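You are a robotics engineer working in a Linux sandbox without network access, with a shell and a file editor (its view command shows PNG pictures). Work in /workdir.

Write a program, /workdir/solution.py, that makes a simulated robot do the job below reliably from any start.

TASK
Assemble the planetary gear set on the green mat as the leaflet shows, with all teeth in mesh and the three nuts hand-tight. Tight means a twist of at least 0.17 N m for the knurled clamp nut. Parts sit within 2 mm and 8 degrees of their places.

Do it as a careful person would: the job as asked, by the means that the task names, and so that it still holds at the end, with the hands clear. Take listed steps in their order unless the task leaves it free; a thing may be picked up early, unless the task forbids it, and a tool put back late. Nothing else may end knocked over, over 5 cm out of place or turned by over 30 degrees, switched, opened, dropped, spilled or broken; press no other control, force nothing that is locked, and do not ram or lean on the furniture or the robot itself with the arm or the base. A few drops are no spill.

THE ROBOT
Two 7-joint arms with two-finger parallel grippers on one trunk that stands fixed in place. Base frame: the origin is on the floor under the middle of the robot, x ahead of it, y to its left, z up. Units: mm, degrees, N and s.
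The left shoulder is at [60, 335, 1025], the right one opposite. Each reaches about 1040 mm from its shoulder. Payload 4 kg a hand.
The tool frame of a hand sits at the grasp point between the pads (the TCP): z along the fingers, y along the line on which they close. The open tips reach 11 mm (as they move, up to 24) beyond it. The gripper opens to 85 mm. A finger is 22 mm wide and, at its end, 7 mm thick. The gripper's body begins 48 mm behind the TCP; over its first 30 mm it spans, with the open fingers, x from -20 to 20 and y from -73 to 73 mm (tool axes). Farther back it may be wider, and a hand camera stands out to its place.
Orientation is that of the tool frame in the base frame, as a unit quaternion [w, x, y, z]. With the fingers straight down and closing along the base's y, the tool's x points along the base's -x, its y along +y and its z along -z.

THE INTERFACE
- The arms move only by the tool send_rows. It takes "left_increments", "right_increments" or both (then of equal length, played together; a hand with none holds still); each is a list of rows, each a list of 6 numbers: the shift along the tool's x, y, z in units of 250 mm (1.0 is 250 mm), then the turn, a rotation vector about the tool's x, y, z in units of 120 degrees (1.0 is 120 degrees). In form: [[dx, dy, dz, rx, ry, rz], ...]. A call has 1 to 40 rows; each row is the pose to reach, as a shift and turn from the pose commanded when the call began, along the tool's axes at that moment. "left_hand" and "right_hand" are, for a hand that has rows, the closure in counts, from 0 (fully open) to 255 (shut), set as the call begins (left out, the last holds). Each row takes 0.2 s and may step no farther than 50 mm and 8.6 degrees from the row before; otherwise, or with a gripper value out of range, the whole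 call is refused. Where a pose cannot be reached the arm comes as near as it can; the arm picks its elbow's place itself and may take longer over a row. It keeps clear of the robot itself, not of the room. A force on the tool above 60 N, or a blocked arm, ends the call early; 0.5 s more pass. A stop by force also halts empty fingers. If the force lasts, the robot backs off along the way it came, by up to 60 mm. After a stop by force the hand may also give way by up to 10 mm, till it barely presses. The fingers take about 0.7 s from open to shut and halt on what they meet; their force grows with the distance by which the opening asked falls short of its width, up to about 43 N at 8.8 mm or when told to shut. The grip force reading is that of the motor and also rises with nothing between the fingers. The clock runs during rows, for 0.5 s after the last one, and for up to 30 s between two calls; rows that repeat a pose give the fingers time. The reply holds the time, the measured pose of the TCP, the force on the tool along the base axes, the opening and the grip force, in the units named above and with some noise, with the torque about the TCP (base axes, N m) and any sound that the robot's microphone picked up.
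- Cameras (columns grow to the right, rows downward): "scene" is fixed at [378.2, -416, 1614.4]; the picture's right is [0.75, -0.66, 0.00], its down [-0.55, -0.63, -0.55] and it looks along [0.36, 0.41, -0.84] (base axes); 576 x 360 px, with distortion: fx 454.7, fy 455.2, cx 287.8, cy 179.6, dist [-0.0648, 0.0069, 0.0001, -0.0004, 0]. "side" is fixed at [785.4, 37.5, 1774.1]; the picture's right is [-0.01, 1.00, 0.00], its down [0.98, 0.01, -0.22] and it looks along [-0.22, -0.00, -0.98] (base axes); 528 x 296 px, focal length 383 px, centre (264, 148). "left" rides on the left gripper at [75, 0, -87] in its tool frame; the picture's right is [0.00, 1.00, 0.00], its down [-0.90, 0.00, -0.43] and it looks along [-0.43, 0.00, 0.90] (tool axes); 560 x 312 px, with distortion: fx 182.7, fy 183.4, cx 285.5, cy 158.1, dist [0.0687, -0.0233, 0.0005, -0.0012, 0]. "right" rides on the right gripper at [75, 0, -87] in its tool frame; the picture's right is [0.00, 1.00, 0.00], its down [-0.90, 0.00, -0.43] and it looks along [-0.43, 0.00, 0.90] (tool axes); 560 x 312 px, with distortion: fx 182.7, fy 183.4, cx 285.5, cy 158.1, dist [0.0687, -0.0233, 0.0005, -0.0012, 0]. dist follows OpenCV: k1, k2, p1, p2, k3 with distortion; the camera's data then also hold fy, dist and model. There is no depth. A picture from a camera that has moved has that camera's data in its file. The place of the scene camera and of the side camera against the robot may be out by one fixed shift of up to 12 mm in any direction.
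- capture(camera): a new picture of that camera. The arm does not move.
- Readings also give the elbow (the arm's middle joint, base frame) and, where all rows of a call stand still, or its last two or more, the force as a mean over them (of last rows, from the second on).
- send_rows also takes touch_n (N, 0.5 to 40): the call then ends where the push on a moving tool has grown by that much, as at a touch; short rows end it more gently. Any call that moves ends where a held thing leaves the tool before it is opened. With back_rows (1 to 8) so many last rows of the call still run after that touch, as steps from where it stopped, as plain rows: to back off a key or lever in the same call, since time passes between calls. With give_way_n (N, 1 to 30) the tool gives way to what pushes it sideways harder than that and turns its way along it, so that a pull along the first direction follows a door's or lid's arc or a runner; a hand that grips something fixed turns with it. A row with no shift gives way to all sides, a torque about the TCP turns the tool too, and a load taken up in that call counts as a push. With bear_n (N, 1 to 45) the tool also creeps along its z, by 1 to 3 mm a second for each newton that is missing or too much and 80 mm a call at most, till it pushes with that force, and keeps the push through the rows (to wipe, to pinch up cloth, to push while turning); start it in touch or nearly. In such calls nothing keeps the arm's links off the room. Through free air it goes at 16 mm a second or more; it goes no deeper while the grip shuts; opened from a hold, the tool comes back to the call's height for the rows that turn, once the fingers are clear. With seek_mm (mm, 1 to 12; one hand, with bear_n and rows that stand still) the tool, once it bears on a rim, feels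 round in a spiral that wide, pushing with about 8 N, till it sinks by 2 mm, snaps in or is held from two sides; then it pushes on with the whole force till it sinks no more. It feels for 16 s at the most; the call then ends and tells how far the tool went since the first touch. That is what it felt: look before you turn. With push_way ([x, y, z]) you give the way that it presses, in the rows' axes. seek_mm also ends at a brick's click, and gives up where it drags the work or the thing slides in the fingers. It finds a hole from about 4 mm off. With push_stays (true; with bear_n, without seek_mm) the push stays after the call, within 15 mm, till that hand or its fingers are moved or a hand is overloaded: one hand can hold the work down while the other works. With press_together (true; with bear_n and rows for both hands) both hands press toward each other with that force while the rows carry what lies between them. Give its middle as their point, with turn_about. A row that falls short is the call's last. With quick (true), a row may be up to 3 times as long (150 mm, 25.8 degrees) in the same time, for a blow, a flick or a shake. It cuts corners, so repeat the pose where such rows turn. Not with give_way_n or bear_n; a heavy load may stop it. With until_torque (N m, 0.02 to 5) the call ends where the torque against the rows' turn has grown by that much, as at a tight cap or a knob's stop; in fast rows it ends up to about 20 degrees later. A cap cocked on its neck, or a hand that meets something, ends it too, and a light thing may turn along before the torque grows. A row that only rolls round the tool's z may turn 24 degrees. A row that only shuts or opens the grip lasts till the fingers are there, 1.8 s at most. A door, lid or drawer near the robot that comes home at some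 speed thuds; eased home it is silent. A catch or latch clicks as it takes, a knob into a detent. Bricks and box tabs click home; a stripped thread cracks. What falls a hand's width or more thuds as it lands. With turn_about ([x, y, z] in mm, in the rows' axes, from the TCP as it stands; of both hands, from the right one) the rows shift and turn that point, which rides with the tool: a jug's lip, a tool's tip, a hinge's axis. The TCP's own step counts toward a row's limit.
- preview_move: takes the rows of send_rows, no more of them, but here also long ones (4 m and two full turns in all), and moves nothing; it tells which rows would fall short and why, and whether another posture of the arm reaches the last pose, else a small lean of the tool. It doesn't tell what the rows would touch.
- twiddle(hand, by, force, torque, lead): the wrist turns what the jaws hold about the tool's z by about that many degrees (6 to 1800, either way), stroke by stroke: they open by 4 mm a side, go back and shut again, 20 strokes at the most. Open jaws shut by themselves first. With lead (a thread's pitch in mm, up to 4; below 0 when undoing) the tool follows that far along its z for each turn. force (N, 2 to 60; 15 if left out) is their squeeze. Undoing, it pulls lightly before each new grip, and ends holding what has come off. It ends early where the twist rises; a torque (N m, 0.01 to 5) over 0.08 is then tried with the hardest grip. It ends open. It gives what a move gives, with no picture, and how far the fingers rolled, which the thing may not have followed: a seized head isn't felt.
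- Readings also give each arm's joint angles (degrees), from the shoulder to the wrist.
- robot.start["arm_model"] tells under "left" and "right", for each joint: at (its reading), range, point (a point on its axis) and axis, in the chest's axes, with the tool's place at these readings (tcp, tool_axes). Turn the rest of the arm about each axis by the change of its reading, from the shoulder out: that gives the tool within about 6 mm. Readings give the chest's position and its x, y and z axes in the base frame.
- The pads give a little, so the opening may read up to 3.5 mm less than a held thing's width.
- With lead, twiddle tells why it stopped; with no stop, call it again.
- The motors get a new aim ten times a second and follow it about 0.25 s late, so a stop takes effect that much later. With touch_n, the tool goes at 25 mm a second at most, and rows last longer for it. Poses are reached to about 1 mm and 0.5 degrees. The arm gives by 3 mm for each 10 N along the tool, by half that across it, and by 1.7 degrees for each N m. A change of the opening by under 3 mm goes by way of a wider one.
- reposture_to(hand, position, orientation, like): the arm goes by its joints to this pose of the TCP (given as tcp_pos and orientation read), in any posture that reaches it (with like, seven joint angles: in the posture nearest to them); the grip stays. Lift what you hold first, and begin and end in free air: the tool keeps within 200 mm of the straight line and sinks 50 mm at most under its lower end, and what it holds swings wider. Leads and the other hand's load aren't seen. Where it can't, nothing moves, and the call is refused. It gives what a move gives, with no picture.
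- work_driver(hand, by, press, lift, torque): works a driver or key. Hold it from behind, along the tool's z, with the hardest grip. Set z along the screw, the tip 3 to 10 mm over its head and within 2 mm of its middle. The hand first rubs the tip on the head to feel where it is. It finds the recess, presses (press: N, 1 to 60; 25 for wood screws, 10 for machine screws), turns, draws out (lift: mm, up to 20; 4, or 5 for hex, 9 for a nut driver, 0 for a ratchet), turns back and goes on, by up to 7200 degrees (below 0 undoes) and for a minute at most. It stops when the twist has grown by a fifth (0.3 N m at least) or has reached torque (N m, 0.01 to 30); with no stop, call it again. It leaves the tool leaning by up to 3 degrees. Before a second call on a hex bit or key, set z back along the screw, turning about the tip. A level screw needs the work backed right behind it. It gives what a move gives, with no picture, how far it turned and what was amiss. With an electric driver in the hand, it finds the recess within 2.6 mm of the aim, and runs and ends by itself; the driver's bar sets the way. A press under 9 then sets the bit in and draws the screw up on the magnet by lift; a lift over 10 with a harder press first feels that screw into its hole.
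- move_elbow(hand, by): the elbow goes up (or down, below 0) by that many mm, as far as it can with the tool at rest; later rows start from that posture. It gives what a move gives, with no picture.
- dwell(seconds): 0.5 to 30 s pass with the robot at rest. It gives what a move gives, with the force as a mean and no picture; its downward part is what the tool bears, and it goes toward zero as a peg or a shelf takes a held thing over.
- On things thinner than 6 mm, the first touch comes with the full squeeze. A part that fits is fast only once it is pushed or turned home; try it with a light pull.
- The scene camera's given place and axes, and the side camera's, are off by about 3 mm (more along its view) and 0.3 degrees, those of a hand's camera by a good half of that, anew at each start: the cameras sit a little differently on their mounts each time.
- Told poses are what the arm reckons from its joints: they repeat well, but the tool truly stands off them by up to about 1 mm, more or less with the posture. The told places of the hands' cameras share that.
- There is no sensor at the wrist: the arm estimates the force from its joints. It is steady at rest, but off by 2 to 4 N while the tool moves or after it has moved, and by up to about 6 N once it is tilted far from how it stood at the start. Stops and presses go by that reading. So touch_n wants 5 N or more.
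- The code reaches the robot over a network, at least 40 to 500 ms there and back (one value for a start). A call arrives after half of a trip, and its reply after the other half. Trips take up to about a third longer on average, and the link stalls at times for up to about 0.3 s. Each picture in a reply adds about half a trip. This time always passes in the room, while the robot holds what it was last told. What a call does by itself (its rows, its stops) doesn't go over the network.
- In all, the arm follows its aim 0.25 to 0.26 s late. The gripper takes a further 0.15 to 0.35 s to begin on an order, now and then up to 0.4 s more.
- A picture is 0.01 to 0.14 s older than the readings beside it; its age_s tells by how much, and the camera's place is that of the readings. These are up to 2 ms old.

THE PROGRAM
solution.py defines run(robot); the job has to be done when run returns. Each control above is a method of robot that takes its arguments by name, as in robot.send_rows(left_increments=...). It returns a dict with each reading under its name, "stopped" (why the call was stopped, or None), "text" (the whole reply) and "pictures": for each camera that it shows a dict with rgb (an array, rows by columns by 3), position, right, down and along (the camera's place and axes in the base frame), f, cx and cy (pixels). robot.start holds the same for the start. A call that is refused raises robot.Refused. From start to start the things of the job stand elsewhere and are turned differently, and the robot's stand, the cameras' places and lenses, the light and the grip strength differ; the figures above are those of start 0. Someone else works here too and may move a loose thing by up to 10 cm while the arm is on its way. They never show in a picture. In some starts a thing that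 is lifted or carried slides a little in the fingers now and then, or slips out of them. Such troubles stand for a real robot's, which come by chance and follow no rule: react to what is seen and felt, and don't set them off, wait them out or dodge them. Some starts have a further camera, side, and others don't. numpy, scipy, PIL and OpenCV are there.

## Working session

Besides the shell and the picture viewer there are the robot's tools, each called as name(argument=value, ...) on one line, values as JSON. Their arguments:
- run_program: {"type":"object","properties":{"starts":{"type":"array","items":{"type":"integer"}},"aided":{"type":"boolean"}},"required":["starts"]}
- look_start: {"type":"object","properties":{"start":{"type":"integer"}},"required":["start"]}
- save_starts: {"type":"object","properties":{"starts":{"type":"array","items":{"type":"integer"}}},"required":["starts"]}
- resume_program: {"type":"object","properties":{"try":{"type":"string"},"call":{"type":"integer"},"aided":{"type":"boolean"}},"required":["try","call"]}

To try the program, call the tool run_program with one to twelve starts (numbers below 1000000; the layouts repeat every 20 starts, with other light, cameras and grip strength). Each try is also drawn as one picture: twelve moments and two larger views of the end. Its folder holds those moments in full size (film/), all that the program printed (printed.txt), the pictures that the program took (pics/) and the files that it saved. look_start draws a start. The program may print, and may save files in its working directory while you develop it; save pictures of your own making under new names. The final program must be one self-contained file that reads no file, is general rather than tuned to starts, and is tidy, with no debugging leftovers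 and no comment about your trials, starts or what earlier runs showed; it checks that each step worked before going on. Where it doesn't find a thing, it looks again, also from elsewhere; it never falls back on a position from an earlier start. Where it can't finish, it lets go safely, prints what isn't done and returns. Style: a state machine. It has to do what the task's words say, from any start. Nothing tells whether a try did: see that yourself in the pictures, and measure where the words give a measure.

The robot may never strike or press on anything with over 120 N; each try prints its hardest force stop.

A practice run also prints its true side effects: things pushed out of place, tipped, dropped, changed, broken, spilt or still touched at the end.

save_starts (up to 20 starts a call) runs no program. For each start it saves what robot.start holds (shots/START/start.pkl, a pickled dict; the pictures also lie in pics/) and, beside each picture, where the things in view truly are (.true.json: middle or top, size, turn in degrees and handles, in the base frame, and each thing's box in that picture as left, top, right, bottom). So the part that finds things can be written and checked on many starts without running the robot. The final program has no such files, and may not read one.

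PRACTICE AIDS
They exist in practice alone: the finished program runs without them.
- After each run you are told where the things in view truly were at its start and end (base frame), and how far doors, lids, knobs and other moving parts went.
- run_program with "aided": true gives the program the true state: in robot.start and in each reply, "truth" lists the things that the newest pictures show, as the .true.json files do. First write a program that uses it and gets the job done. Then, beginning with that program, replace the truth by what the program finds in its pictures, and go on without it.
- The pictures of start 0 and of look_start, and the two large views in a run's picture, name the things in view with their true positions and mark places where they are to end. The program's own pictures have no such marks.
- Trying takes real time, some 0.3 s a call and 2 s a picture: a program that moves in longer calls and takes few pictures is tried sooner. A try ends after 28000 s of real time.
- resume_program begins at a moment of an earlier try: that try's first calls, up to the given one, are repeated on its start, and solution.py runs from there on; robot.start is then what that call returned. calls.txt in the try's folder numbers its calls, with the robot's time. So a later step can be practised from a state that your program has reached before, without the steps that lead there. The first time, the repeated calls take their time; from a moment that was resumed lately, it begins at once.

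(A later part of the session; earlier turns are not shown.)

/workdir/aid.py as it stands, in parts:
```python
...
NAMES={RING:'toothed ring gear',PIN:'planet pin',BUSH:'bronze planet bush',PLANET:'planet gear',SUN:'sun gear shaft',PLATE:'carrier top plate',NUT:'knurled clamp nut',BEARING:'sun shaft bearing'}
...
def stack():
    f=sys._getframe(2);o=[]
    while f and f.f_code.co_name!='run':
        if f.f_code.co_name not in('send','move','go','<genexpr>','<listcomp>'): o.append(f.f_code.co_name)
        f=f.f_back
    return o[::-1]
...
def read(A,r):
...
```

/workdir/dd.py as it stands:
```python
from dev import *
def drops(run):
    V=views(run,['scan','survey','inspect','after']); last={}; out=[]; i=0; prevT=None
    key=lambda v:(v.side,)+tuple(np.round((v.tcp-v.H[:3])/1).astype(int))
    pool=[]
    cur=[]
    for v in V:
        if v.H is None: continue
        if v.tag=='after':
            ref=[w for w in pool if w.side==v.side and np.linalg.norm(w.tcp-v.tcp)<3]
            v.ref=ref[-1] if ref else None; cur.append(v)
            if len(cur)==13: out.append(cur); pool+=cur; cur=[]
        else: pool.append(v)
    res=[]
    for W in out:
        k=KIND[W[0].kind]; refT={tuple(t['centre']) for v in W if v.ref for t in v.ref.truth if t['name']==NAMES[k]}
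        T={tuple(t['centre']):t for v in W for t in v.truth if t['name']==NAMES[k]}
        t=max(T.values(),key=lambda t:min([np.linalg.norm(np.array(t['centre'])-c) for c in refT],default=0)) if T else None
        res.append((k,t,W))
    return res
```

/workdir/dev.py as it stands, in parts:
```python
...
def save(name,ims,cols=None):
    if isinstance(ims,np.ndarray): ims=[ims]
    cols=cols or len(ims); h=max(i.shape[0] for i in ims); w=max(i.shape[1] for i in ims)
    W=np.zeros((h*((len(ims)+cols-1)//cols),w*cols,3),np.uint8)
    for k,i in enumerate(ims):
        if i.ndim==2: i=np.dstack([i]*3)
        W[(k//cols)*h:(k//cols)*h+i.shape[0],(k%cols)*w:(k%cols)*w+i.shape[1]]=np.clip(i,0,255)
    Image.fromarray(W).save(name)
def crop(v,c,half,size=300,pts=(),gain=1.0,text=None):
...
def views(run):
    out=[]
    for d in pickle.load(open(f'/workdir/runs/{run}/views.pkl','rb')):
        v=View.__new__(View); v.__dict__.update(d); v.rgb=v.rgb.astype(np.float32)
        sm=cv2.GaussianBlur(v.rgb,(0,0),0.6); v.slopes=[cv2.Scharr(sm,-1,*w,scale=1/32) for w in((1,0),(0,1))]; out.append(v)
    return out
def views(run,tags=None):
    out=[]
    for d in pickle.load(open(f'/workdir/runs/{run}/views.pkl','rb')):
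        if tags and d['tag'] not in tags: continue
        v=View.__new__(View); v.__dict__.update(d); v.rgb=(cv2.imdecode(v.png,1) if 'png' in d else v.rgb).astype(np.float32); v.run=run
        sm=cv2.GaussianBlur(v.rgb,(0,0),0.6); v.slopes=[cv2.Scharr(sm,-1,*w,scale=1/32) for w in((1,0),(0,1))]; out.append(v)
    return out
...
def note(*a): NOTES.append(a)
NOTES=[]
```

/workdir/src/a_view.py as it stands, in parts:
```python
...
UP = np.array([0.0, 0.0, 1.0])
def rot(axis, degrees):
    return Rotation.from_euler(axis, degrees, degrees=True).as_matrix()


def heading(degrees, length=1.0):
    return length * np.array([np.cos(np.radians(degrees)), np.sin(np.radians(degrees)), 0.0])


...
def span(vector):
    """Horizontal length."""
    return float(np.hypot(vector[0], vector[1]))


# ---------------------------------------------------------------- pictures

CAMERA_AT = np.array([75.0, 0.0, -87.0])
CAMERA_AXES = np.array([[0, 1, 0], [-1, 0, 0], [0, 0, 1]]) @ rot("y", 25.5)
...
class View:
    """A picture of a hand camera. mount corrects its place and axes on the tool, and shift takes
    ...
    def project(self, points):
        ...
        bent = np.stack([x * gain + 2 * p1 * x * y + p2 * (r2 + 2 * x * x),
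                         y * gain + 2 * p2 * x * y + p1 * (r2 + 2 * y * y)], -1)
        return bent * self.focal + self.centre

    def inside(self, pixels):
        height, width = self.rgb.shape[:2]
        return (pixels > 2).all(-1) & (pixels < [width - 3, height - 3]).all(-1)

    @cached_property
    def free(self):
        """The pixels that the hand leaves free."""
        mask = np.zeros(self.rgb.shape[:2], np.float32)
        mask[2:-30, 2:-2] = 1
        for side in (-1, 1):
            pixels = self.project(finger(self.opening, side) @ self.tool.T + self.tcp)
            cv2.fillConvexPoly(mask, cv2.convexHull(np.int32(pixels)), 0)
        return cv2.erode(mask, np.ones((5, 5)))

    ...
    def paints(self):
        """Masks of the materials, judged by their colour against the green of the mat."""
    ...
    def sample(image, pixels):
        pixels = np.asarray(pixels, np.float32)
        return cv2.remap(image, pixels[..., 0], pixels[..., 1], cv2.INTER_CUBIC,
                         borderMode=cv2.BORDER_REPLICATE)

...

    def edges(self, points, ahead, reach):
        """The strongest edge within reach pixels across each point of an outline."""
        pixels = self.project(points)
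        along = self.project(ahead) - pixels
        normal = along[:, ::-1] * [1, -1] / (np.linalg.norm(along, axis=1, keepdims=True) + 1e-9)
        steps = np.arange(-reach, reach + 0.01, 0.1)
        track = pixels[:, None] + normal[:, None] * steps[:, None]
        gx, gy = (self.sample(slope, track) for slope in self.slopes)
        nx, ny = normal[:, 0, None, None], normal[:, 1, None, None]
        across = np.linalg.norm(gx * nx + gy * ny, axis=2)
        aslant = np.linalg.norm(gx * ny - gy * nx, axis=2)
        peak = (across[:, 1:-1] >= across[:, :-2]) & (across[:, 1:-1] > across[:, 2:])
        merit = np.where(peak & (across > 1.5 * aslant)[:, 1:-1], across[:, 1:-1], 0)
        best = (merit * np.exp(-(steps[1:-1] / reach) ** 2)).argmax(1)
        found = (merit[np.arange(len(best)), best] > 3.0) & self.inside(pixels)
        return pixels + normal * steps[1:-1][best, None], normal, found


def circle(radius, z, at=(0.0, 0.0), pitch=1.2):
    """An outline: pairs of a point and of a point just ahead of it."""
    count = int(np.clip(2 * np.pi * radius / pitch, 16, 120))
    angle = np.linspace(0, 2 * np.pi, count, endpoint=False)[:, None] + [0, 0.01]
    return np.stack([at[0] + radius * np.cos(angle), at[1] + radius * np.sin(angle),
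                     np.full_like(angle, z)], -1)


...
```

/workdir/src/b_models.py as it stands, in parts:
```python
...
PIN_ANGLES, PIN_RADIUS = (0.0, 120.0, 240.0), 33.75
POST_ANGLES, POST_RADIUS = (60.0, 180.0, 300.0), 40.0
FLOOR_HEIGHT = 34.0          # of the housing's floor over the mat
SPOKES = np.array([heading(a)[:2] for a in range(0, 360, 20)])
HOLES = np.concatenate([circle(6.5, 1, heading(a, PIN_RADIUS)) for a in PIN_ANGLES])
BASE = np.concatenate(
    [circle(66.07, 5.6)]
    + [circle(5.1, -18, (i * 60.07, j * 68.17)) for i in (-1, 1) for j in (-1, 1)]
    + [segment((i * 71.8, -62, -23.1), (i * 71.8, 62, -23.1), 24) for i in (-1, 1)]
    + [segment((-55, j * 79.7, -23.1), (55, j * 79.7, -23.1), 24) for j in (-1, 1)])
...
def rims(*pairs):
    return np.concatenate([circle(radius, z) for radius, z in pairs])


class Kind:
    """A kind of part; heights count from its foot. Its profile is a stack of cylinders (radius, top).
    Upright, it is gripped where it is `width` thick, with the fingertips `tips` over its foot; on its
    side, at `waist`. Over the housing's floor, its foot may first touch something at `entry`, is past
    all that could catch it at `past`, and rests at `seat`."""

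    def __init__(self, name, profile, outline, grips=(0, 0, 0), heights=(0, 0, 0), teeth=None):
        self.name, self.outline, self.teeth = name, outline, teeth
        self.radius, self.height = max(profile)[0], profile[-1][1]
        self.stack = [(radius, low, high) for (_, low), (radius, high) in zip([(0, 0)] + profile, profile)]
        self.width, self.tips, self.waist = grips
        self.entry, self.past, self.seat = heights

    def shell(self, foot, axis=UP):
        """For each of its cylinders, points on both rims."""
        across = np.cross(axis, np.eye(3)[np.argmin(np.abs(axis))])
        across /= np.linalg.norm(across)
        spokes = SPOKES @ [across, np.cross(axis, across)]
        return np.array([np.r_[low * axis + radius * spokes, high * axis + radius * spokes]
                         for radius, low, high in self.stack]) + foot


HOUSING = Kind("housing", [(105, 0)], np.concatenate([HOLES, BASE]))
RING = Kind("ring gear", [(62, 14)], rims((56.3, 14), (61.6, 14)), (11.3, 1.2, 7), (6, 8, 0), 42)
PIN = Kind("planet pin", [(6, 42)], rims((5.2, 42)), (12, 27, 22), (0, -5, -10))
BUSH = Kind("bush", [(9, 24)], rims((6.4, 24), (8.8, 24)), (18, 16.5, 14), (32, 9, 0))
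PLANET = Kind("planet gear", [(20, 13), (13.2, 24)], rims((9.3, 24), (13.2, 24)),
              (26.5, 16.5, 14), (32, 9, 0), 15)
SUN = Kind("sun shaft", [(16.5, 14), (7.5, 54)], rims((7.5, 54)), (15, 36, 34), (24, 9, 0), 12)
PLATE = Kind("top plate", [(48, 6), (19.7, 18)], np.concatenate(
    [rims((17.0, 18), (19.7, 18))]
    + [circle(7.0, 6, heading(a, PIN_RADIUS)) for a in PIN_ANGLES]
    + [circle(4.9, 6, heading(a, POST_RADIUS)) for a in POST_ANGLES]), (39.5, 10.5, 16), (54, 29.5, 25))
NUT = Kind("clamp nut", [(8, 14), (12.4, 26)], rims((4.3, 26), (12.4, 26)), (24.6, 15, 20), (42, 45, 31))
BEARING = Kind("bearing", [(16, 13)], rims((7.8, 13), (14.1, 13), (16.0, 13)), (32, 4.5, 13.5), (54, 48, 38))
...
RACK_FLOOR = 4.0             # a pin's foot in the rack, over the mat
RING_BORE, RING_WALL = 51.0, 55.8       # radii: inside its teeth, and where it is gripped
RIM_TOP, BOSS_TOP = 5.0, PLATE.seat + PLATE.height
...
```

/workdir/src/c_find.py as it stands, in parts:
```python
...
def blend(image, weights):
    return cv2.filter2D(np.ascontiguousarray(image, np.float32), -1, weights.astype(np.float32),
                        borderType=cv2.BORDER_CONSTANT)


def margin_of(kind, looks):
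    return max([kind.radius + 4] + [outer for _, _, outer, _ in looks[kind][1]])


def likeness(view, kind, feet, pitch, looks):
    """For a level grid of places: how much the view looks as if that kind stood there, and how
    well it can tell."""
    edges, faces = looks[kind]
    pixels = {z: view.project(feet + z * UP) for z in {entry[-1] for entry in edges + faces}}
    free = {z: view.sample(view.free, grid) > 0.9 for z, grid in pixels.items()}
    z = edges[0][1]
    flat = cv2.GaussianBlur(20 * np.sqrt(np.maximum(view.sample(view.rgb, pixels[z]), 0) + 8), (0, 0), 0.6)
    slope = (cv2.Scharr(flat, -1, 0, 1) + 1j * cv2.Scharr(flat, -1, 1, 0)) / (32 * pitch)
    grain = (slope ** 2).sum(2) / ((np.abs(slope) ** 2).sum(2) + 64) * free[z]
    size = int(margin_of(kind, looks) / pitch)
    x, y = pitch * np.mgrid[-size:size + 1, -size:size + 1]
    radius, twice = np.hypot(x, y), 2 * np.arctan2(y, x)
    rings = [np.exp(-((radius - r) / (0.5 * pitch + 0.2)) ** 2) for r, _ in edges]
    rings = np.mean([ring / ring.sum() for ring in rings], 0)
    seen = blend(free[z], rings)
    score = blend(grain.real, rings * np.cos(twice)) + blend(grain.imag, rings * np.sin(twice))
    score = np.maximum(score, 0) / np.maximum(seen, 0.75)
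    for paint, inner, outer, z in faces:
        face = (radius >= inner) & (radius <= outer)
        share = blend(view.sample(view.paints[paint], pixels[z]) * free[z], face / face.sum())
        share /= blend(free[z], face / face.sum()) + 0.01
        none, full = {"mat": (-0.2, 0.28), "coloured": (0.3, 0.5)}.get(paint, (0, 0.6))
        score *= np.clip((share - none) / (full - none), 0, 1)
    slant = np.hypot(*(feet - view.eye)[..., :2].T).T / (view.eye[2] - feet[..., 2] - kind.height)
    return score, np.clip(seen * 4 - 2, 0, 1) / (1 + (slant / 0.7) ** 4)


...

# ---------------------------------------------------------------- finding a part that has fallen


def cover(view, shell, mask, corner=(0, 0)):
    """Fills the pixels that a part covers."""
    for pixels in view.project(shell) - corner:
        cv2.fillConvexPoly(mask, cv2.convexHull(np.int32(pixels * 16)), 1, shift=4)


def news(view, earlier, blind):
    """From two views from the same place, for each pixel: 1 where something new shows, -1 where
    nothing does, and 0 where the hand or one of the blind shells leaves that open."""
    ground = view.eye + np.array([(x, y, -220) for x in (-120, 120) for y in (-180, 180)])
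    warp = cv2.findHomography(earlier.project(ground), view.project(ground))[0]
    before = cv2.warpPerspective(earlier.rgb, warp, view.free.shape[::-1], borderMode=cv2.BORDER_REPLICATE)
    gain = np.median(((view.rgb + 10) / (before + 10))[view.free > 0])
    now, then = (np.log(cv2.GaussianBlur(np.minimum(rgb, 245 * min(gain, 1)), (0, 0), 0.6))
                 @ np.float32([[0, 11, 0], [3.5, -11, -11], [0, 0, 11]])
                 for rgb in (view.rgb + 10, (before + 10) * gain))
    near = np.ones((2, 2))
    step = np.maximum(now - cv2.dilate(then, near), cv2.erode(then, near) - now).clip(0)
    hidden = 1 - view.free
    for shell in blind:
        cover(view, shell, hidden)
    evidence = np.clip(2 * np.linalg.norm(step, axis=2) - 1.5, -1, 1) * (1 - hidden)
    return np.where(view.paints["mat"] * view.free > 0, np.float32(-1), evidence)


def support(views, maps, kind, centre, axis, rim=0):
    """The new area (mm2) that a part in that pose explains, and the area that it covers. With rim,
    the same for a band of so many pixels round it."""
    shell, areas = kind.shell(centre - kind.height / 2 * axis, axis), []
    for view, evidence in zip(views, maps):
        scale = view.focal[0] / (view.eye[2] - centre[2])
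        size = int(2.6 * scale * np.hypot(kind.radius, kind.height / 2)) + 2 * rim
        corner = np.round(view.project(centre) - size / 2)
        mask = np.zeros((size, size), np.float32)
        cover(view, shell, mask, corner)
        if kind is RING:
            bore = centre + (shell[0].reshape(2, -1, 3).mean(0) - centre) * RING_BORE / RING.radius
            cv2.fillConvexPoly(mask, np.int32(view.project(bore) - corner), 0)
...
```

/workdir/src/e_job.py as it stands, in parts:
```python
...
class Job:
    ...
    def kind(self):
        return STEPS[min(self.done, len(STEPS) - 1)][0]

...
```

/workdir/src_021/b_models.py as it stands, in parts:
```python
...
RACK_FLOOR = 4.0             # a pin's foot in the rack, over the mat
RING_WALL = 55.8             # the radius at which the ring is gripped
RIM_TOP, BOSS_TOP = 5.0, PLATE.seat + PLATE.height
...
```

View /workdir/v/a.png

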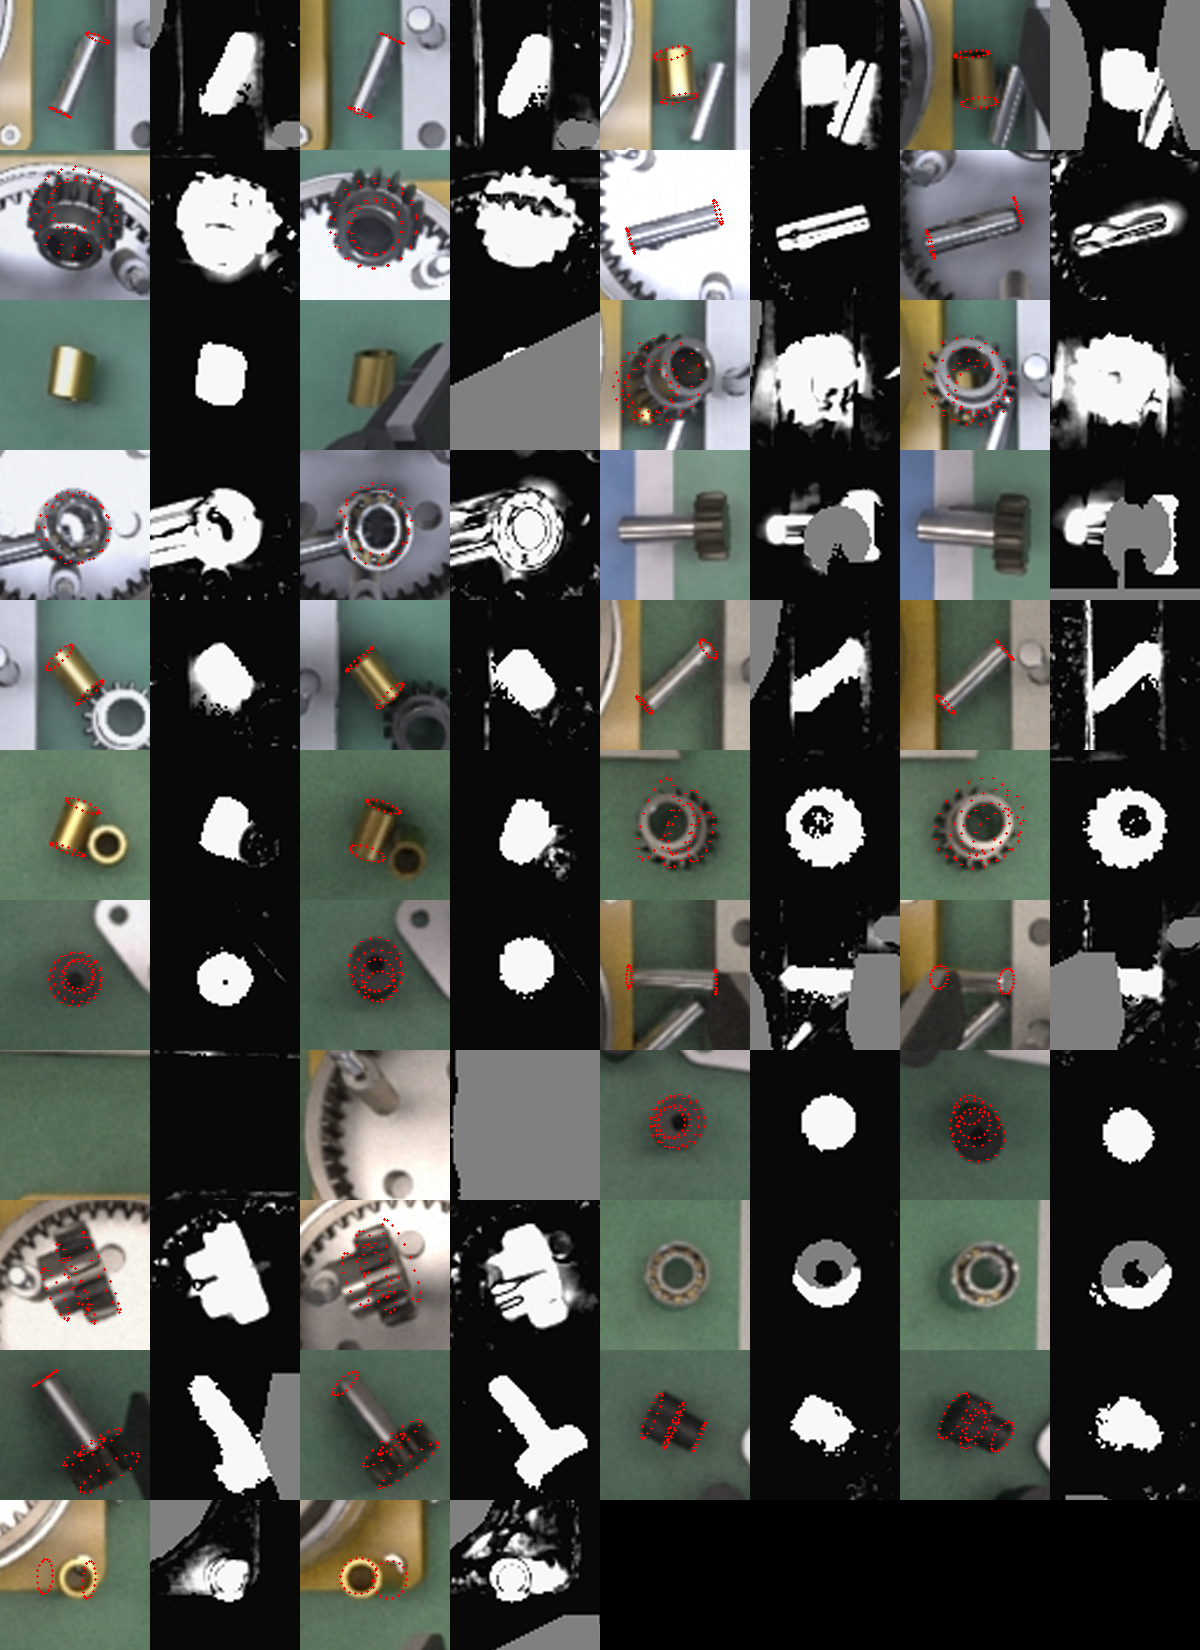

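```bash
cd /workdir && python3 - <<'E'
s=open('src/b_models.py').read()
i=s.index('class Kind:');j=s.index('PARTS = ')
s=s[:i]+'''class Kind:
    """A kind of part; heights count from its foot. Its profile is a stack of cylinders (radius, top)
    round a bore. Upright, it is gripped where it is `width` thick, with the fingertips `tips` over its
    foot; on its side, at `waist`. Over the housing's floor, its foot may first touch something at
    `entry`, is past all that could catch it at `past`, and rests at `seat`."""

    def __init__(self, name, profile, bore, outline, grips=(0, 0, 0), heights=(0, 0, 0), teeth=None):
        self.name, self.bore, self.outline, self.teeth = name, bore, outline, teeth
        self.radius, self.height = max(profile)[0], profile[-1][1]
        self.stack = [(radius, low, high) for (_, low), (radius, high) in zip([(0, 0)] + profile, profile)]
        self.width, self.tips, self.waist = grips
        self.entry, self.past, self.seat = heights

    def shell(self, foot, axis=UP):
        """For each of its cylinders, points on both rims. foot and axis may be arrays of many."""
        around, axis = spokes(axis), axis[..., None, :]
        return np.stack([np.concatenate([z * axis + radius * around for z in ends], -2)
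                         for radius, *ends in self.stack], -3) + foot[..., None, None, :]


HOUSING = Kind("housing", [(105, 0)], 0, np.concatenate([HOLES, BASE]))
RING = Kind("ring gear", [(62, 14)], 52, rims((56.3, 14), (61.6, 14)), (11.3, 1.2, 7), (6, 8, 0), 42)
PIN = Kind("planet pin", [(6, 42)], 0, rims((5.2, 42)), (12, 27, 22), (0, -5, -10))
BUSH = Kind("bush", [(9, 24)], 6.3, rims((6.4, 24), (8.8, 24)), (18, 16.5, 14), (32, 9, 0))
PLANET = Kind("planet gear", [(20, 13), (13.2, 24)], 9.3, rims((9.3, 24), (13.2, 24)),
              (26.5, 16.5, 14), (32, 9, 0), 15)
SUN = Kind("sun shaft", [(16.5, 14), (7.5, 54)], 0, rims((7.5, 54)), (15, 36, 34), (24, 9, 0), 12)
PLATE = Kind("top plate", [(48, 6), (19.7, 18)], 8, np.concatenate(
    [rims((17.0, 18), (19.7, 18))]
    + [circle(7.0, 6, heading(a, PIN_RADIUS)) for a in PIN_ANGLES]
    + [circle(4.9, 6, heading(a, POST_RADIUS)) for a in POST_ANGLES]), (39.5, 10.5, 16), (54, 29.5, 25))
NUT = Kind("clamp nut", [(8, 14), (12.4, 26)], 4.3, rims((4.3, 26), (12.4, 26)), (24.6, 15, 20), (42, 45, 31))
BEARING = Kind("bearing", [(16, 13)], 7.8, rims((7.8, 13), (14.1, 13), (16.0, 13)), (32, 4.5, 13.5), (54, 48, 38))
'''+s[j:]
s=s.replace('''SPOKES = np.array([heading(a)[:2] for a in range(0, 360, 20)])
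''','')
s=s.replace('''RING_BORE, RING_WALL = 51.0, 55.8       # radii: inside its teeth, and where it is gripped''','''RING_WALL = 55.8             # the radius at which the ring is gripped''')
open('src/b_models.py','w').write(s)
s=open('src/a_view.py').read()
s=s.replace('''

# ---------------------------------------------------------------- pictures''','''

def unit(vectors):
    return vectors / (np.linalg.norm(vectors, axis=-1, keepdims=True) + 1e-9)


def spokes(axis):
    """Unit vectors all round an axis."""
    first, angle = unit(np.cross(axis, (0.53, 0.31, 0.79))), np.radians(np.arange(0, 360, 15))[:, None]
    return np.cos(angle) * first[..., None, :] + np.sin(angle) * np.cross(axis, first)[..., None, :]


def gaps(points, cylinders):
    """How far each point is clear of some upright cylinders (x, y, top, radius) that stand on the ground."""
    least = np.full(points.shape[:-1], 99.0)
    for x, y, top, radius in cylinders:
        gap = np.maximum(np.hypot(points[..., 0] - x, points[..., 1] - y) - radius, points[..., 2] - top)
        least = np.minimum(least, gap)
    return least


# ---------------------------------------------------------------- pictures''')
s=s.replace('''    def edges(self''','''    def rays(self, points):
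        return unit(points - self.eye)

    def edges(self''') if 0 else s
open('src/a_view.py','w').write(s)
s=open('src/c_find.py').read()
s=s.replace('''    flat = cv2.GaussianBlur(20 * np.sqrt(np.maximum(view.sample(view.rgb, pixels[z]), 0) + 8), (0, 0), 0.6)
    slope = (cv2.Scharr(flat, -1, 0, 1) + 1j * cv2.Scharr(flat, -1, 1, 0)) / (32 * pitch)
    grain = (slope ** 2).sum(2) / ((np.abs(slope) ** 2).sum(2) + 64) * free[z]
''','''    grain = grain_of(view.sample(view.rgb, pixels[z]), pitch) * free[z]
''').replace('def margin_of','''def grain_of(rgb, pitch=1.0):
    """Complex numbers: the length (up to 1) tells how clear an edge is, and the angle is twice that of
    its normal, counted from the first axis of the array."""
    flat = cv2.GaussianBlur(20 * np.sqrt(np.maximum(rgb, 0) + 8), (0, 0), 0.6)
    slope = (cv2.Scharr(flat, -1, 0, 1) + 1j * cv2.Scharr(flat, -1, 1, 0)) / (32 * pitch)
    return (slope ** 2).sum(2) / ((np.abs(slope) ** 2).sum(2) + 64)


def margin_of''')
s=s[:s.index('# ---------------------------------------------------------------- finding a part that has')]
s+='''# ---------------------------------------------------------------- finding a part that has fallen

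P = dict(edge=5.0, bias=0.2, float=0.006, sink=0.04, shade=2.0, chains=80)


class Change:
    """What is new in a view since an earlier one from the same place. Its area is 1 where something
    new shows, -1 where nothing does, and 0 where the hand or a blind shell leaves that open."""

    def __init__(self, view, earlier, blind):
        ground = view.eye + np.array([(x, y, -220) for x in (-120, 120) for y in (-180, 180)])
        warp = cv2.findHomography(earlier.project(ground), view.project(ground))[0]
        before = cv2.warpPerspective(earlier.rgb, warp, view.free.shape[::-1], borderMode=cv2.BORDER_REPLICATE)
        gain = np.median(((view.rgb + 10) / (before + 10))[view.free > 0])
        now, then = (np.log(cv2.GaussianBlur(np.minimum(rgb, 245 * min(gain, 1)), (0, 0), 0.6))
                     @ np.float32([[0, 10, 0], [3.5, -10, -10], [0, 0, 10]])
                     for rgb in (view.rgb + 10, (before + 10) * gain))
        near = np.ones((2, 2))
        step = np.maximum(now - cv2.dilate(then, near), (cv2.erode(then, near) - now) / np.float32([P["shade"], 1, 1]))
        known = view.free.copy()
        for pixels in (view.project(cylinder) for shell in blind for cylinder in shell):
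            cv2.fillConvexPoly(known, cv2.convexHull(np.int32(pixels)), 0)
        area = np.clip(2 * np.linalg.norm(step.clip(0), axis=2) - 1.3, -1, 1) * known
        self.view, self.area = view, np.where(view.paints["mat"] * view.free > 0, np.float32(-1), area)
        grain = grain_of(view.rgb) * view.free * (cv2.dilate(self.area, np.ones((3, 3))) > -0.5)
        self.grain = np.float32(np.dstack([grain.real, grain.imag]))

    def focus(self, place, size):
        """Keeps the rays that pass within size of a place."""
        view, steps = self.view, np.linspace(-size, size, 36)
        first, second = spokes(unit(place - view.eye))[[0, 6]]
        points = place + np.array([a * first + b * second for a in steps for b in steps if np.hypot(a, b) < size])
        self.cell, self.rays = (steps[1] - steps[0]) ** 2, np.float32(unit(points - view.eye))
        self.values = view.sample(cv2.GaussianBlur(self.area, (0, 0), 0.8), view.project(points[None]))[0]

    def covered(self, kind, feet, axes, margin=0):
        """For many poses of a part, the rays that it blocks."""
        eye, axes = np.float32(self.view.eye - feet), np.float32(axes)
        rise, start = axes @ self.rays.T, (eye * axes).sum(1, keepdims=True)
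        across = 1.0001 - rise ** 2
        nearest = (start * rise - eye @ self.rays.T) / across
        miss = (eye ** 2).sum(1, keepdims=True) - start ** 2 - across * nearest ** 2
        height, hit = start + nearest * rise, False
        for radius, low, high in kind.stack:
            inside = (radius + margin) ** 2 - miss
            reach = np.abs(rise) * np.sqrt(np.abs(inside) / across) + margin + (high - low) / 2
            hit = hit | (inside > 0) & (np.abs(height - (low + high) / 2) < reach)
        reach = np.abs(rise) * np.sqrt(np.maximum(kind.bore ** 2 - miss, 0) / across)
        return hit & (np.abs(height - kind.height / 2) + kind.height / 2 > reach)

    def edged(self, kind, feet, axes, blur):
        """For many poses of a part, the length of its rims and flanks that has a new edge under it."""
        view, around, toward = self.view, spokes(axes), unit(self.view.eye - feet)[:, None]
        feet, axes = feet[:, None], axes[:, None]
        along, side = np.cross(axes, around), unit(np.cross(axes, toward))
        facing, near = np.sign((axes * toward).sum(2)), (around * toward).sum(2) > 0
        lines = []
        for radius, low, high in kind.stack:
            for z, way in ((low, -1), (high, 1)):
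                whole = (facing == way) & (z in (0, kind.height) or radius == kind.radius)
                lines.append((z * axes + radius * around, along * radius * 0.26, (near | whole) / 1.0))
                lines.append((np.linspace(low + 1, high - 1, 8)[:, None] * axes + way * radius * side,
                              np.repeat(axes, 8, 1) * (high - low) / 8, np.ones((len(feet), 8))))
        lines.append((kind.height * (facing[..., None] > 0) * axes + kind.bore * around, along * kind.bore * 0.26,
                      np.ones(near.shape)))
        points, steps, weights = (np.concatenate(column, 1) for column in zip(*lines))
        pixels = view.project(feet + points)
        way = (view.project(feet + points + steps / 10) - pixels) @ [1j, 1]
        grain = view.sample(cv2.GaussianBlur(self.grain, (0, 0), blur), pixels) @ [1, 1j]
        match = -(grain * np.conj(way / (np.abs(way) + 1e-9)) ** 2).real
        return ((match - P["bias"]) * np.linalg.norm(np.cross(steps, toward), axis=2) * weights).sum(1)


def fit_stray(changes, kind, place, ground):
    """Anneals many poses (foot, axis) near a place toward the best account of the changes. The part
    has to rest on the ground, a list of cylinders."""
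    random, size = np.random.default_rng(0), 2 * kind.radius * kind.height
    ground = [cylinder for cylinder in ground if span(cylinder[:2] - place[:2]) < cylinder[3] + kind.radius + 35]

    def rate(centres, axes, blur):
        feet = centres - kind.height / 2 * axes
        gap = gaps(kind.shell(feet, axes), ground).min((1, 2))
        merits = [change.cell * (change.covered(kind, feet, axes) @ change.values)
                  + P["edge"] * change.edged(kind, feet, axes, blur) for change in changes]
        return np.mean(np.maximum(merits, 0), 0) / size - P["float"] * gap.clip(0) + P["sink"] * (gap + 1).clip(None, 0)

    centres, axes = place + random.normal(0, 3, (P["chains"], 3)), unit(random.normal(size=(P["chains"], 3)))
    for spread in np.geomspace(4, 0.25, 24):
        noise = random.normal(0, spread, (2, len(axes), 8, 3)) * (np.arange(8) > 0)[:, None]
        centres, axes = centres[:, None] + noise[0] * (0.6, 0.6, 1), unit(axes[:, None] + noise[1] / 16)
        merits = rate(centres.reshape(-1, 3), axes.reshape(-1, 3), 0.5 + spread / 3).reshape(-1, 8)
        chains = np.argsort(-merits.max(1))[:max(int(0.9 * len(merits)), 10)]
        centres, axes = (values[chains, merits.argmax(1)[chains]] for values in (centres, axes))
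    return centres[0] - kind.height / 2 * axes[0], axes[0], merits.max()


def find_stray(changes, kind, middle, reach, ground):
    """The foot and the axis of a part that has newly come to lie within reach of middle, a place on
    the mat; or None."""
    steps = [np.arange(-half, half, 2.0) for half in np.broadcast_to(reach, 2)]
    places = np.stack(np.meshgrid(*steps, np.arange(6, 100, 5), indexing="ij"), -1) + middle
    radius = 2 * np.hypot(*np.mgrid[-32:33, -32:33])
    shape = (radius <= max(kind.radius, 9)) & (radius >= kind.bore * (kind is RING))
    votes, voters = 0, 1
    for change in changes:
        pixels = change.view.project(places).reshape(len(places), -1, 2)
        seen = (change.view.inside(pixels) * View.sample(change.area, pixels)).reshape(places.shape[:3])
        votes = votes + blend(np.maximum(seen, 0.3 * seen), shape / shape.sum())
        voters = voters + blend(np.abs(seen), shape / shape.sum())
    votes, found = votes / voters * (gaps(places, ground) > -3), []
    while votes.max() > 0.12 and len(found) < 3:
        place = places[np.unravel_index(votes.argmax(), votes.shape)]
        votes[np.linalg.norm(places - place, axis=3) < kind.radius + 30] = 0
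        for change in changes:
            change.focus(place, np.hypot(kind.radius, kind.height / 2) + 14)
        near = sorted(changes, key=lambda change: span(change.view.eye - place) - 300 * np.abs(change.values).mean())[:5]
        foot, axis, merit = fit_stray(near, kind, place, ground)
        inner, wide = (np.concatenate([change.covered(kind, foot[None], axis[None], margin)[0] for change in near])
                       for margin in (0, 5))
        values = np.concatenate([change.values for change in near])
        inside, outside = (values[mask].sum() / (np.abs(values[mask]).sum() + 0.15 * mask.sum() + 1) for mask in (inner, wide & ~inner))
        note(inside, outside, merit, place)
        found.append((inside - max(outside, -0.5) / 2, foot, axis))
    score, *pose = max(found, key=lambda pose: pose[0], default=(0,))
    return pose if score > 0.4 else None
'''
open('src/c_find.py','w').write(s)
E
cat > t16.py <<'E'
from dd import *
import time,sys,dev
for a in sys.argv[1:]:
    if '=' in a: P[a.split('=')[0]]=eval(a.split('=')[1])
def ground(H):
    h=H[:3];g=[(*h[:2],h[2]-34,1e4),(*h[:2],h[2]-23,78),(*h[:2],h[2],66)]
    g+=[(*(h+rot('z',H[3])@[i*58,j*66,0])[:2],h[2]-23,15) for i in(-1,1) for j in(-1,1)]
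    g+=[(*(h+heading(a,57.5))[:2],h[2]+14,5.5) for a in range(0,360,8)]
    g+=[(*(h+heading(H[3]+a,40))[:2],h[2]+t,r) for a in POST_ANGLES for t,r in((25,7),(42,4))]
    g+=[(x,h[1]-135,h[2]-18,15) for x in range(635,760,10)]
    return g
ims=[]
for r in [a for a in sys.argv[1:] if '=' not in a]:
    for k,t,W in drops(r):
        c=np.array(t['centre'],float); H=W[0].H[:3]; sg=1 if W[0].side=='left' else -1
        if c[2]<700 or (c[1]-H[1])*sg<-70: continue
        now={tuple(x['centre']) for v in W for x in v.truth}
        blind=[]
        for v in W:
            for x in (v.ref.truth if v.ref else []):
                kk=[q for q in NAMES if NAMES[q]==x['name']][0]
                if x['tilt']<3 and min(np.linalg.norm(np.array(x['centre'])-n) for n in now)>3: blind.append(kk.shell(np.array(x['centre'])-kk.height/2*UP))
        if span(c-H)<100:
            V=[v for v in W[9:] if v.ref]; mid=H-[0,0,34]; reach=110
        else:
            V=W[:9]; mid=H+[10,25+195*sg,-34]; reach=(250,220); blind.append(Kind('',[(64,45)],0,None).shell(H))
        if not V: print('no ref'); continue
        NOTES.clear();t0=time.time();C=[Change(v,v.ref,blind) for v in V];p=find_stray(C,k,mid,reach,ground(W[0].H))
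        print(r[-2:],k.name,np.int32(t['centre']),t['tilt'],'->',*([None] if p is None else ((p[0]+k.height/2*p[1]-c).round(1),round(np.degrees(np.arccos(p[1][2]))))),' | '.join('%.2f %.2f %.2f %d'%(a,b,m,span(q-c)) for a,b,m,q in NOTES),'%.0fs'%(time.time()-t0))
        for v in sorted(V,key=lambda v:span(v.eye-c))[:2]:
            ims.append(crop(v,c,32,150,[] if p is None else [k.shell(*p).reshape(-1,3)]))
save('v/a.png',ims,10)
E
python3 t16.py 022_start10 022_start11
```

```text
10 planet pin [676 -63 736] 90 -> [-0.8 -0.4  1.1] 89 0.82 -0.51 0.99 10 | -0.60 -0.65 0.03 27 | 0.82 -0.54 0.77 15 7s
10 bush [688 -52 739] 90 -> [-0.2  0.5  0.6] 91 0.77 -0.25 1.02 4 | 0.76 -0.22 0.82 14 | 0.50 -0.04 0.22 34 4s
10 planet gear [744  30 786] 41 -> [-0.3  1.3  1. ] 39 0.59 -0.71 1.24 2 | 0.57 -0.77 0.93 0 3s
10 planet pin [693  59 770] 90 -> [-1.   0.8  1.8] 90 0.46 -0.79 0.78 10 1s
10 planet gear [696 -62 757] 15 -> [-1.3  0.9  1.9] 14 0.71 -0.44 1.10 6 | 0.51 -0.41 0.50 24 | 0.05 -0.06 0.24 28 9s
10 bearing [688  36 777] 30 -> [-0.6  1.5  0.3] 151 0.71 -0.50 2.16 3 | 0.33 -0.55 0.69 17 2s
10 sun shaft [648 399 743] 103 -> None -0.43 -0.61 0.00 268 | -0.14 -0.84 0.03 142 | -0.13 -0.74 0.04 14 8s
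10 bush [ 696 -129  739] 90 -> [-0.3  0.4  1.9] 89 0.85 -0.54 1.48 1 | 0.02 -0.81 0.07 199 7s
no ref
11 bush [ 565 -229  739] 90 -> [-1.4  0.4  0.9] 90 0.86 -0.55 1.40 1 | -0.87 -0.85 -0.12 40 | 0.43 -0.58 0.24 27 7s
11 planet gear [ 808 -195  742] 0 -> [-1.  -0.3  1.1] 4 0.46 -0.84 0.87 1 5s
11 clamp nut [728 261 743] 0 -> [-0.1  0.1  1.3] 1 0.72 -0.84 1.07 1 5s
11 planet pin [722 -61 744] 115 -> [-1.9  0.4  0. ] 117 0.81 -0.56 0.83 5 | -0.18 -0.69 0.06 35 5s
11 clamp nut [684 231 743] 0 -> [-0.4  0.4  0.9] 3 0.65 -0.84 0.90 1 5s
11 planet gear [727  55 784] 90 -> [-0.9 -0.4  1.1] 93 0.68 -0.69 0.87 3 2s
11 bearing [ 832 -285  736] 180 -> None -0.01 -0.81 0.54 4 5s
11 sun shaft [593 208 743] 103 -> [ 0.8 -1.3  0.3] 99 0.63 -0.79 0.36 14 6s
11 clamp nut [769 285 742] 90 -> [-0.3 -0.7  1.3] 94 0.70 -0.84 0.92 3 6s
11 bush [639 -23 752] 0 -> [-1.4  0.2  0.3] 178 0.82 -0.53 1.26 1 | -0.86 -0.85 -0.11 147 | -0.86 -0.84 -0.04 173 4s
```

View /workdir/v/a.png

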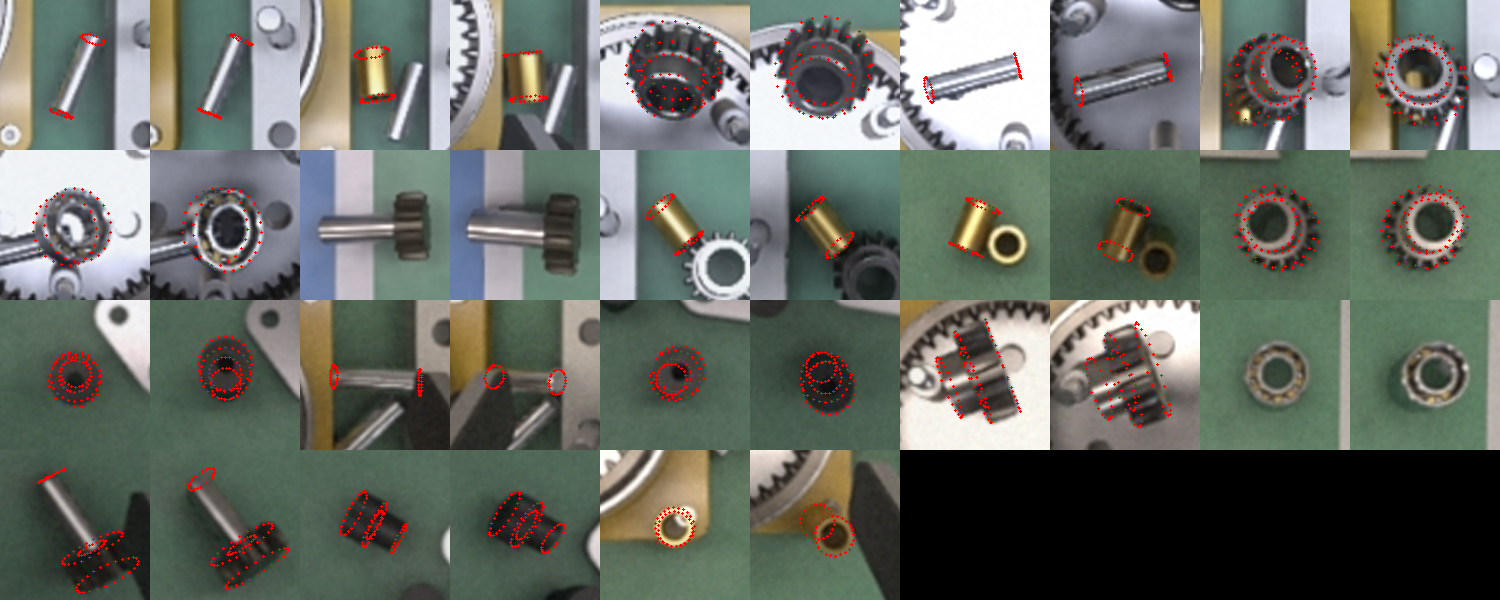

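```bash
cd /workdir && python3 - <<'E'
def sub(f,a,b,n=1):
    s=open(f).read(); assert s.count(a)>=1,(f,a); open(f,'w').write(s.replace(a,b) if n==0 else s.replace(a,b,n))
f='src/c_find.py'
sub(f,'''    """What is new in a view since an earlier one from the same place. Its area is 1 where something
    new shows, -1 where nothing does, and 0 where the hand or a blind shell leaves that open."""

    def __init__(self, view, earlier, blind):
''','''    """What is new in a view since an earlier one from the same place, apart from the shells of things
    that are gone or known. Its area is 1 where something new shows, -1 where nothing does, else 0."""

    def __init__(self, view, earlier, gone, known):
''')
sub(f,'''        gain = np.median(''','''        before = np.float32(cv2.inpaint(np.uint8(before), view.hidden_by(gone), 4, cv2.INPAINT_NS))
        gain = np.median(''')
sub(f,'''        known = view.free.copy()
        for pixels in (view.project(cylinder) for shell in blind for cylinder in shell):
            cv2.fillConvexPoly(known, cv2.convexHull(np.int32(pixels)), 0)
        area = np.clip(2 * np.linalg.norm(step.clip(0), axis=2) - 1.3, -1, 1) * known
''','''        free = view.free * (1 - view.hidden_by(known))
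        area = np.clip(2 * np.linalg.norm(step.clip(0), axis=2) - 1.3, -1, 1) * free
''')
sub(f,'grain_of(view.rgb) * view.free *','grain_of(view.rgb) * free *')
sub(f,'''    random, size = np.random.default_rng(0), 2 * kind.radius * kind.height
''','''    random = np.random.default_rng(0)
    size = np.pi / 2 * (kind.radius ** 2 - kind.bore ** 2 + sum(r * (high - low) for r, low, high in kind.stack))
''')
sub(f,'''        merits = [change.cell * (change.covered(kind, feet, axes) @ change.values)
                  + P["edge"] * change.edged(kind, feet, axes, blur) for change in changes]
        return np.mean(np.maximum(merits, 0), 0) / size''','''        merits = np.array([change.cell * (change.covered(kind, feet, axes) @ change.values)
                           + P["edge"] * change.edged(kind, feet, axes, blur) for change in changes])
        return np.maximum(merits, 0.3 * merits).mean(0) / size''')
sub('src/a_view.py','''    @cached_property
    def paints''','''    def hidden_by(self, shells):
        mask = np.zeros(self.rgb.shape[:2], np.uint8)
        for pixels in (self.project(cylinder) for shell in shells for cylinder in shell):
            cv2.fillConvexPoly(mask, cv2.convexHull(np.int32(pixels)), 1)
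        return cv2.dilate(mask, np.ones((7, 7)))

    @cached_property
    def paints''')
f='t16.py'
sub(f,"reach=110","reach=110; known=[]")
sub(f,"blind.append(Kind('',[(64,45)],0,None).shell(H))","known=[Kind('',[(62,45)],0,None).shell(H)]")
sub(f,"Change(v,v.ref,blind)","Change(v,v.ref,blind,known)")
sub(f,"if span(c-H)<100:","if span(c-H)<95:")
E
python3 t16.py 022_start10 022_start11
```

```text
10 planet pin [676 -63 736] 90 -> [-0.4 -0.8  1.2] 88 0.79 -0.59 1.08 5 | 0.15 -0.61 0.15 41 | -0.42 -0.61 -0.12 27 7s
10 bush [688 -52 739] 90 -> [0.  0.4 0.8] 91 0.78 -0.26 1.06 4 | 0.75 0.07 0.62 14 | 0.52 -0.05 0.18 34 4s
10 planet gear [744  30 786] 41 -> [-0.2  1.1  0.9] 38 0.59 -0.71 1.05 2 | 0.58 -0.78 0.79 0 4s
10 planet pin [693  59 770] 90 -> [-0.9  0.8  1.5] 91 0.45 -0.79 0.86 10 2s
10 planet gear [696 -62 757] 15 -> [-1.3  2.4  1.4] 18 0.73 -0.39 0.92 8 | 0.44 -0.54 0.31 22 | 0.44 -0.32 0.08 30 8s
10 bearing [688  36 777] 30 -> [-0.6  1.5  0.2] 150 0.71 -0.50 1.42 3 | 0.70 -0.44 1.01 17 2s
10 sun shaft [648 399 743] 103 -> [-1.1  0.9  0.7] 100 0.66 -0.69 0.74 10 | -0.09 -0.86 -0.05 268 | -0.13 -0.84 -0.01 142 8s
10 bush [ 696 -129  739] 90 -> [-0.5  0.3  2. ] 89 0.85 -0.54 1.58 1 | -0.04 -0.76 0.26 197 6s
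11 planet pin [694 -59 736] 90 -> [-1.3  0.4  1.9] 91 0.72 -0.61 0.98 12 | -0.14 -0.59 0.08 58 | 0.73 -0.58 0.76 15 7s
11 bush [ 565 -229  739] 90 -> [-1.4  0.5  1. ] 89 0.86 -0.55 1.50 1 | -0.73 -0.71 -0.36 40 | 0.77 -0.61 0.62 27 6s
11 planet gear [ 808 -195  742] 0 -> [-1.1 -0.2  1.1] 4 0.46 -0.84 0.74 1 5s
11 clamp nut [728 261 743] 0 -> [-0.  -0.1  1.3] 1 0.73 -0.83 1.11 1 6s
11 planet pin [722 -61 744] 115 -> [-1.9  0.1  0.2] 118 0.81 -0.56 0.93 5 | 0.01 -0.70 0.08 39 | 0.44 -0.44 0.20 25 8s
11 clamp nut [684 231 743] 0 -> [-0.2  0.4  1. ] 4 0.65 -0.85 0.93 1 5s
11 planet gear [727  55 784] 90 -> [-1.2 -0.1  2.4] 93 0.68 -0.71 0.72 3 2s
11 bearing [ 832 -285  736] 180 -> [-0.4 -0.7  1.7] 169 0.35 -0.79 0.61 2 | 0.28 -0.63 0.10 32 5s
11 sun shaft [593 208 743] 103 -> [-0.1 -0.4  0.1] 101 0.65 -0.81 0.52 14 5s
11 clamp nut [769 285 742] 90 -> [-0.4 -0.7  1.6] 94 0.70 -0.84 0.95 3 5s
11 bush [639 -23 752] 0 -> [-1.3  0.1  0.8] 178 0.82 -0.53 1.34 1 | -0.86 -0.85 -0.23 147 | -0.86 -0.83 -0.18 173 4s
```

```bash
cd /workdir && python3 - <<'E'
from dev import *
V=[v for v in views('022_start11',['sight']) if v.kind=='planet pin'][:2]
ims=[]
for z in (742,745,748):
    for v in V: 
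        a=flat(v,[645,-95,z],32,.2); a[:,160]=[255,0,0]; a[160]=[255,0,0]
        for d in (-12,12,-13,13): a[:20,160+5*d]=[0,255,255]
        ims.append(a)
save('v/a.png',ims,6)
E
```

```text
(no output)
```

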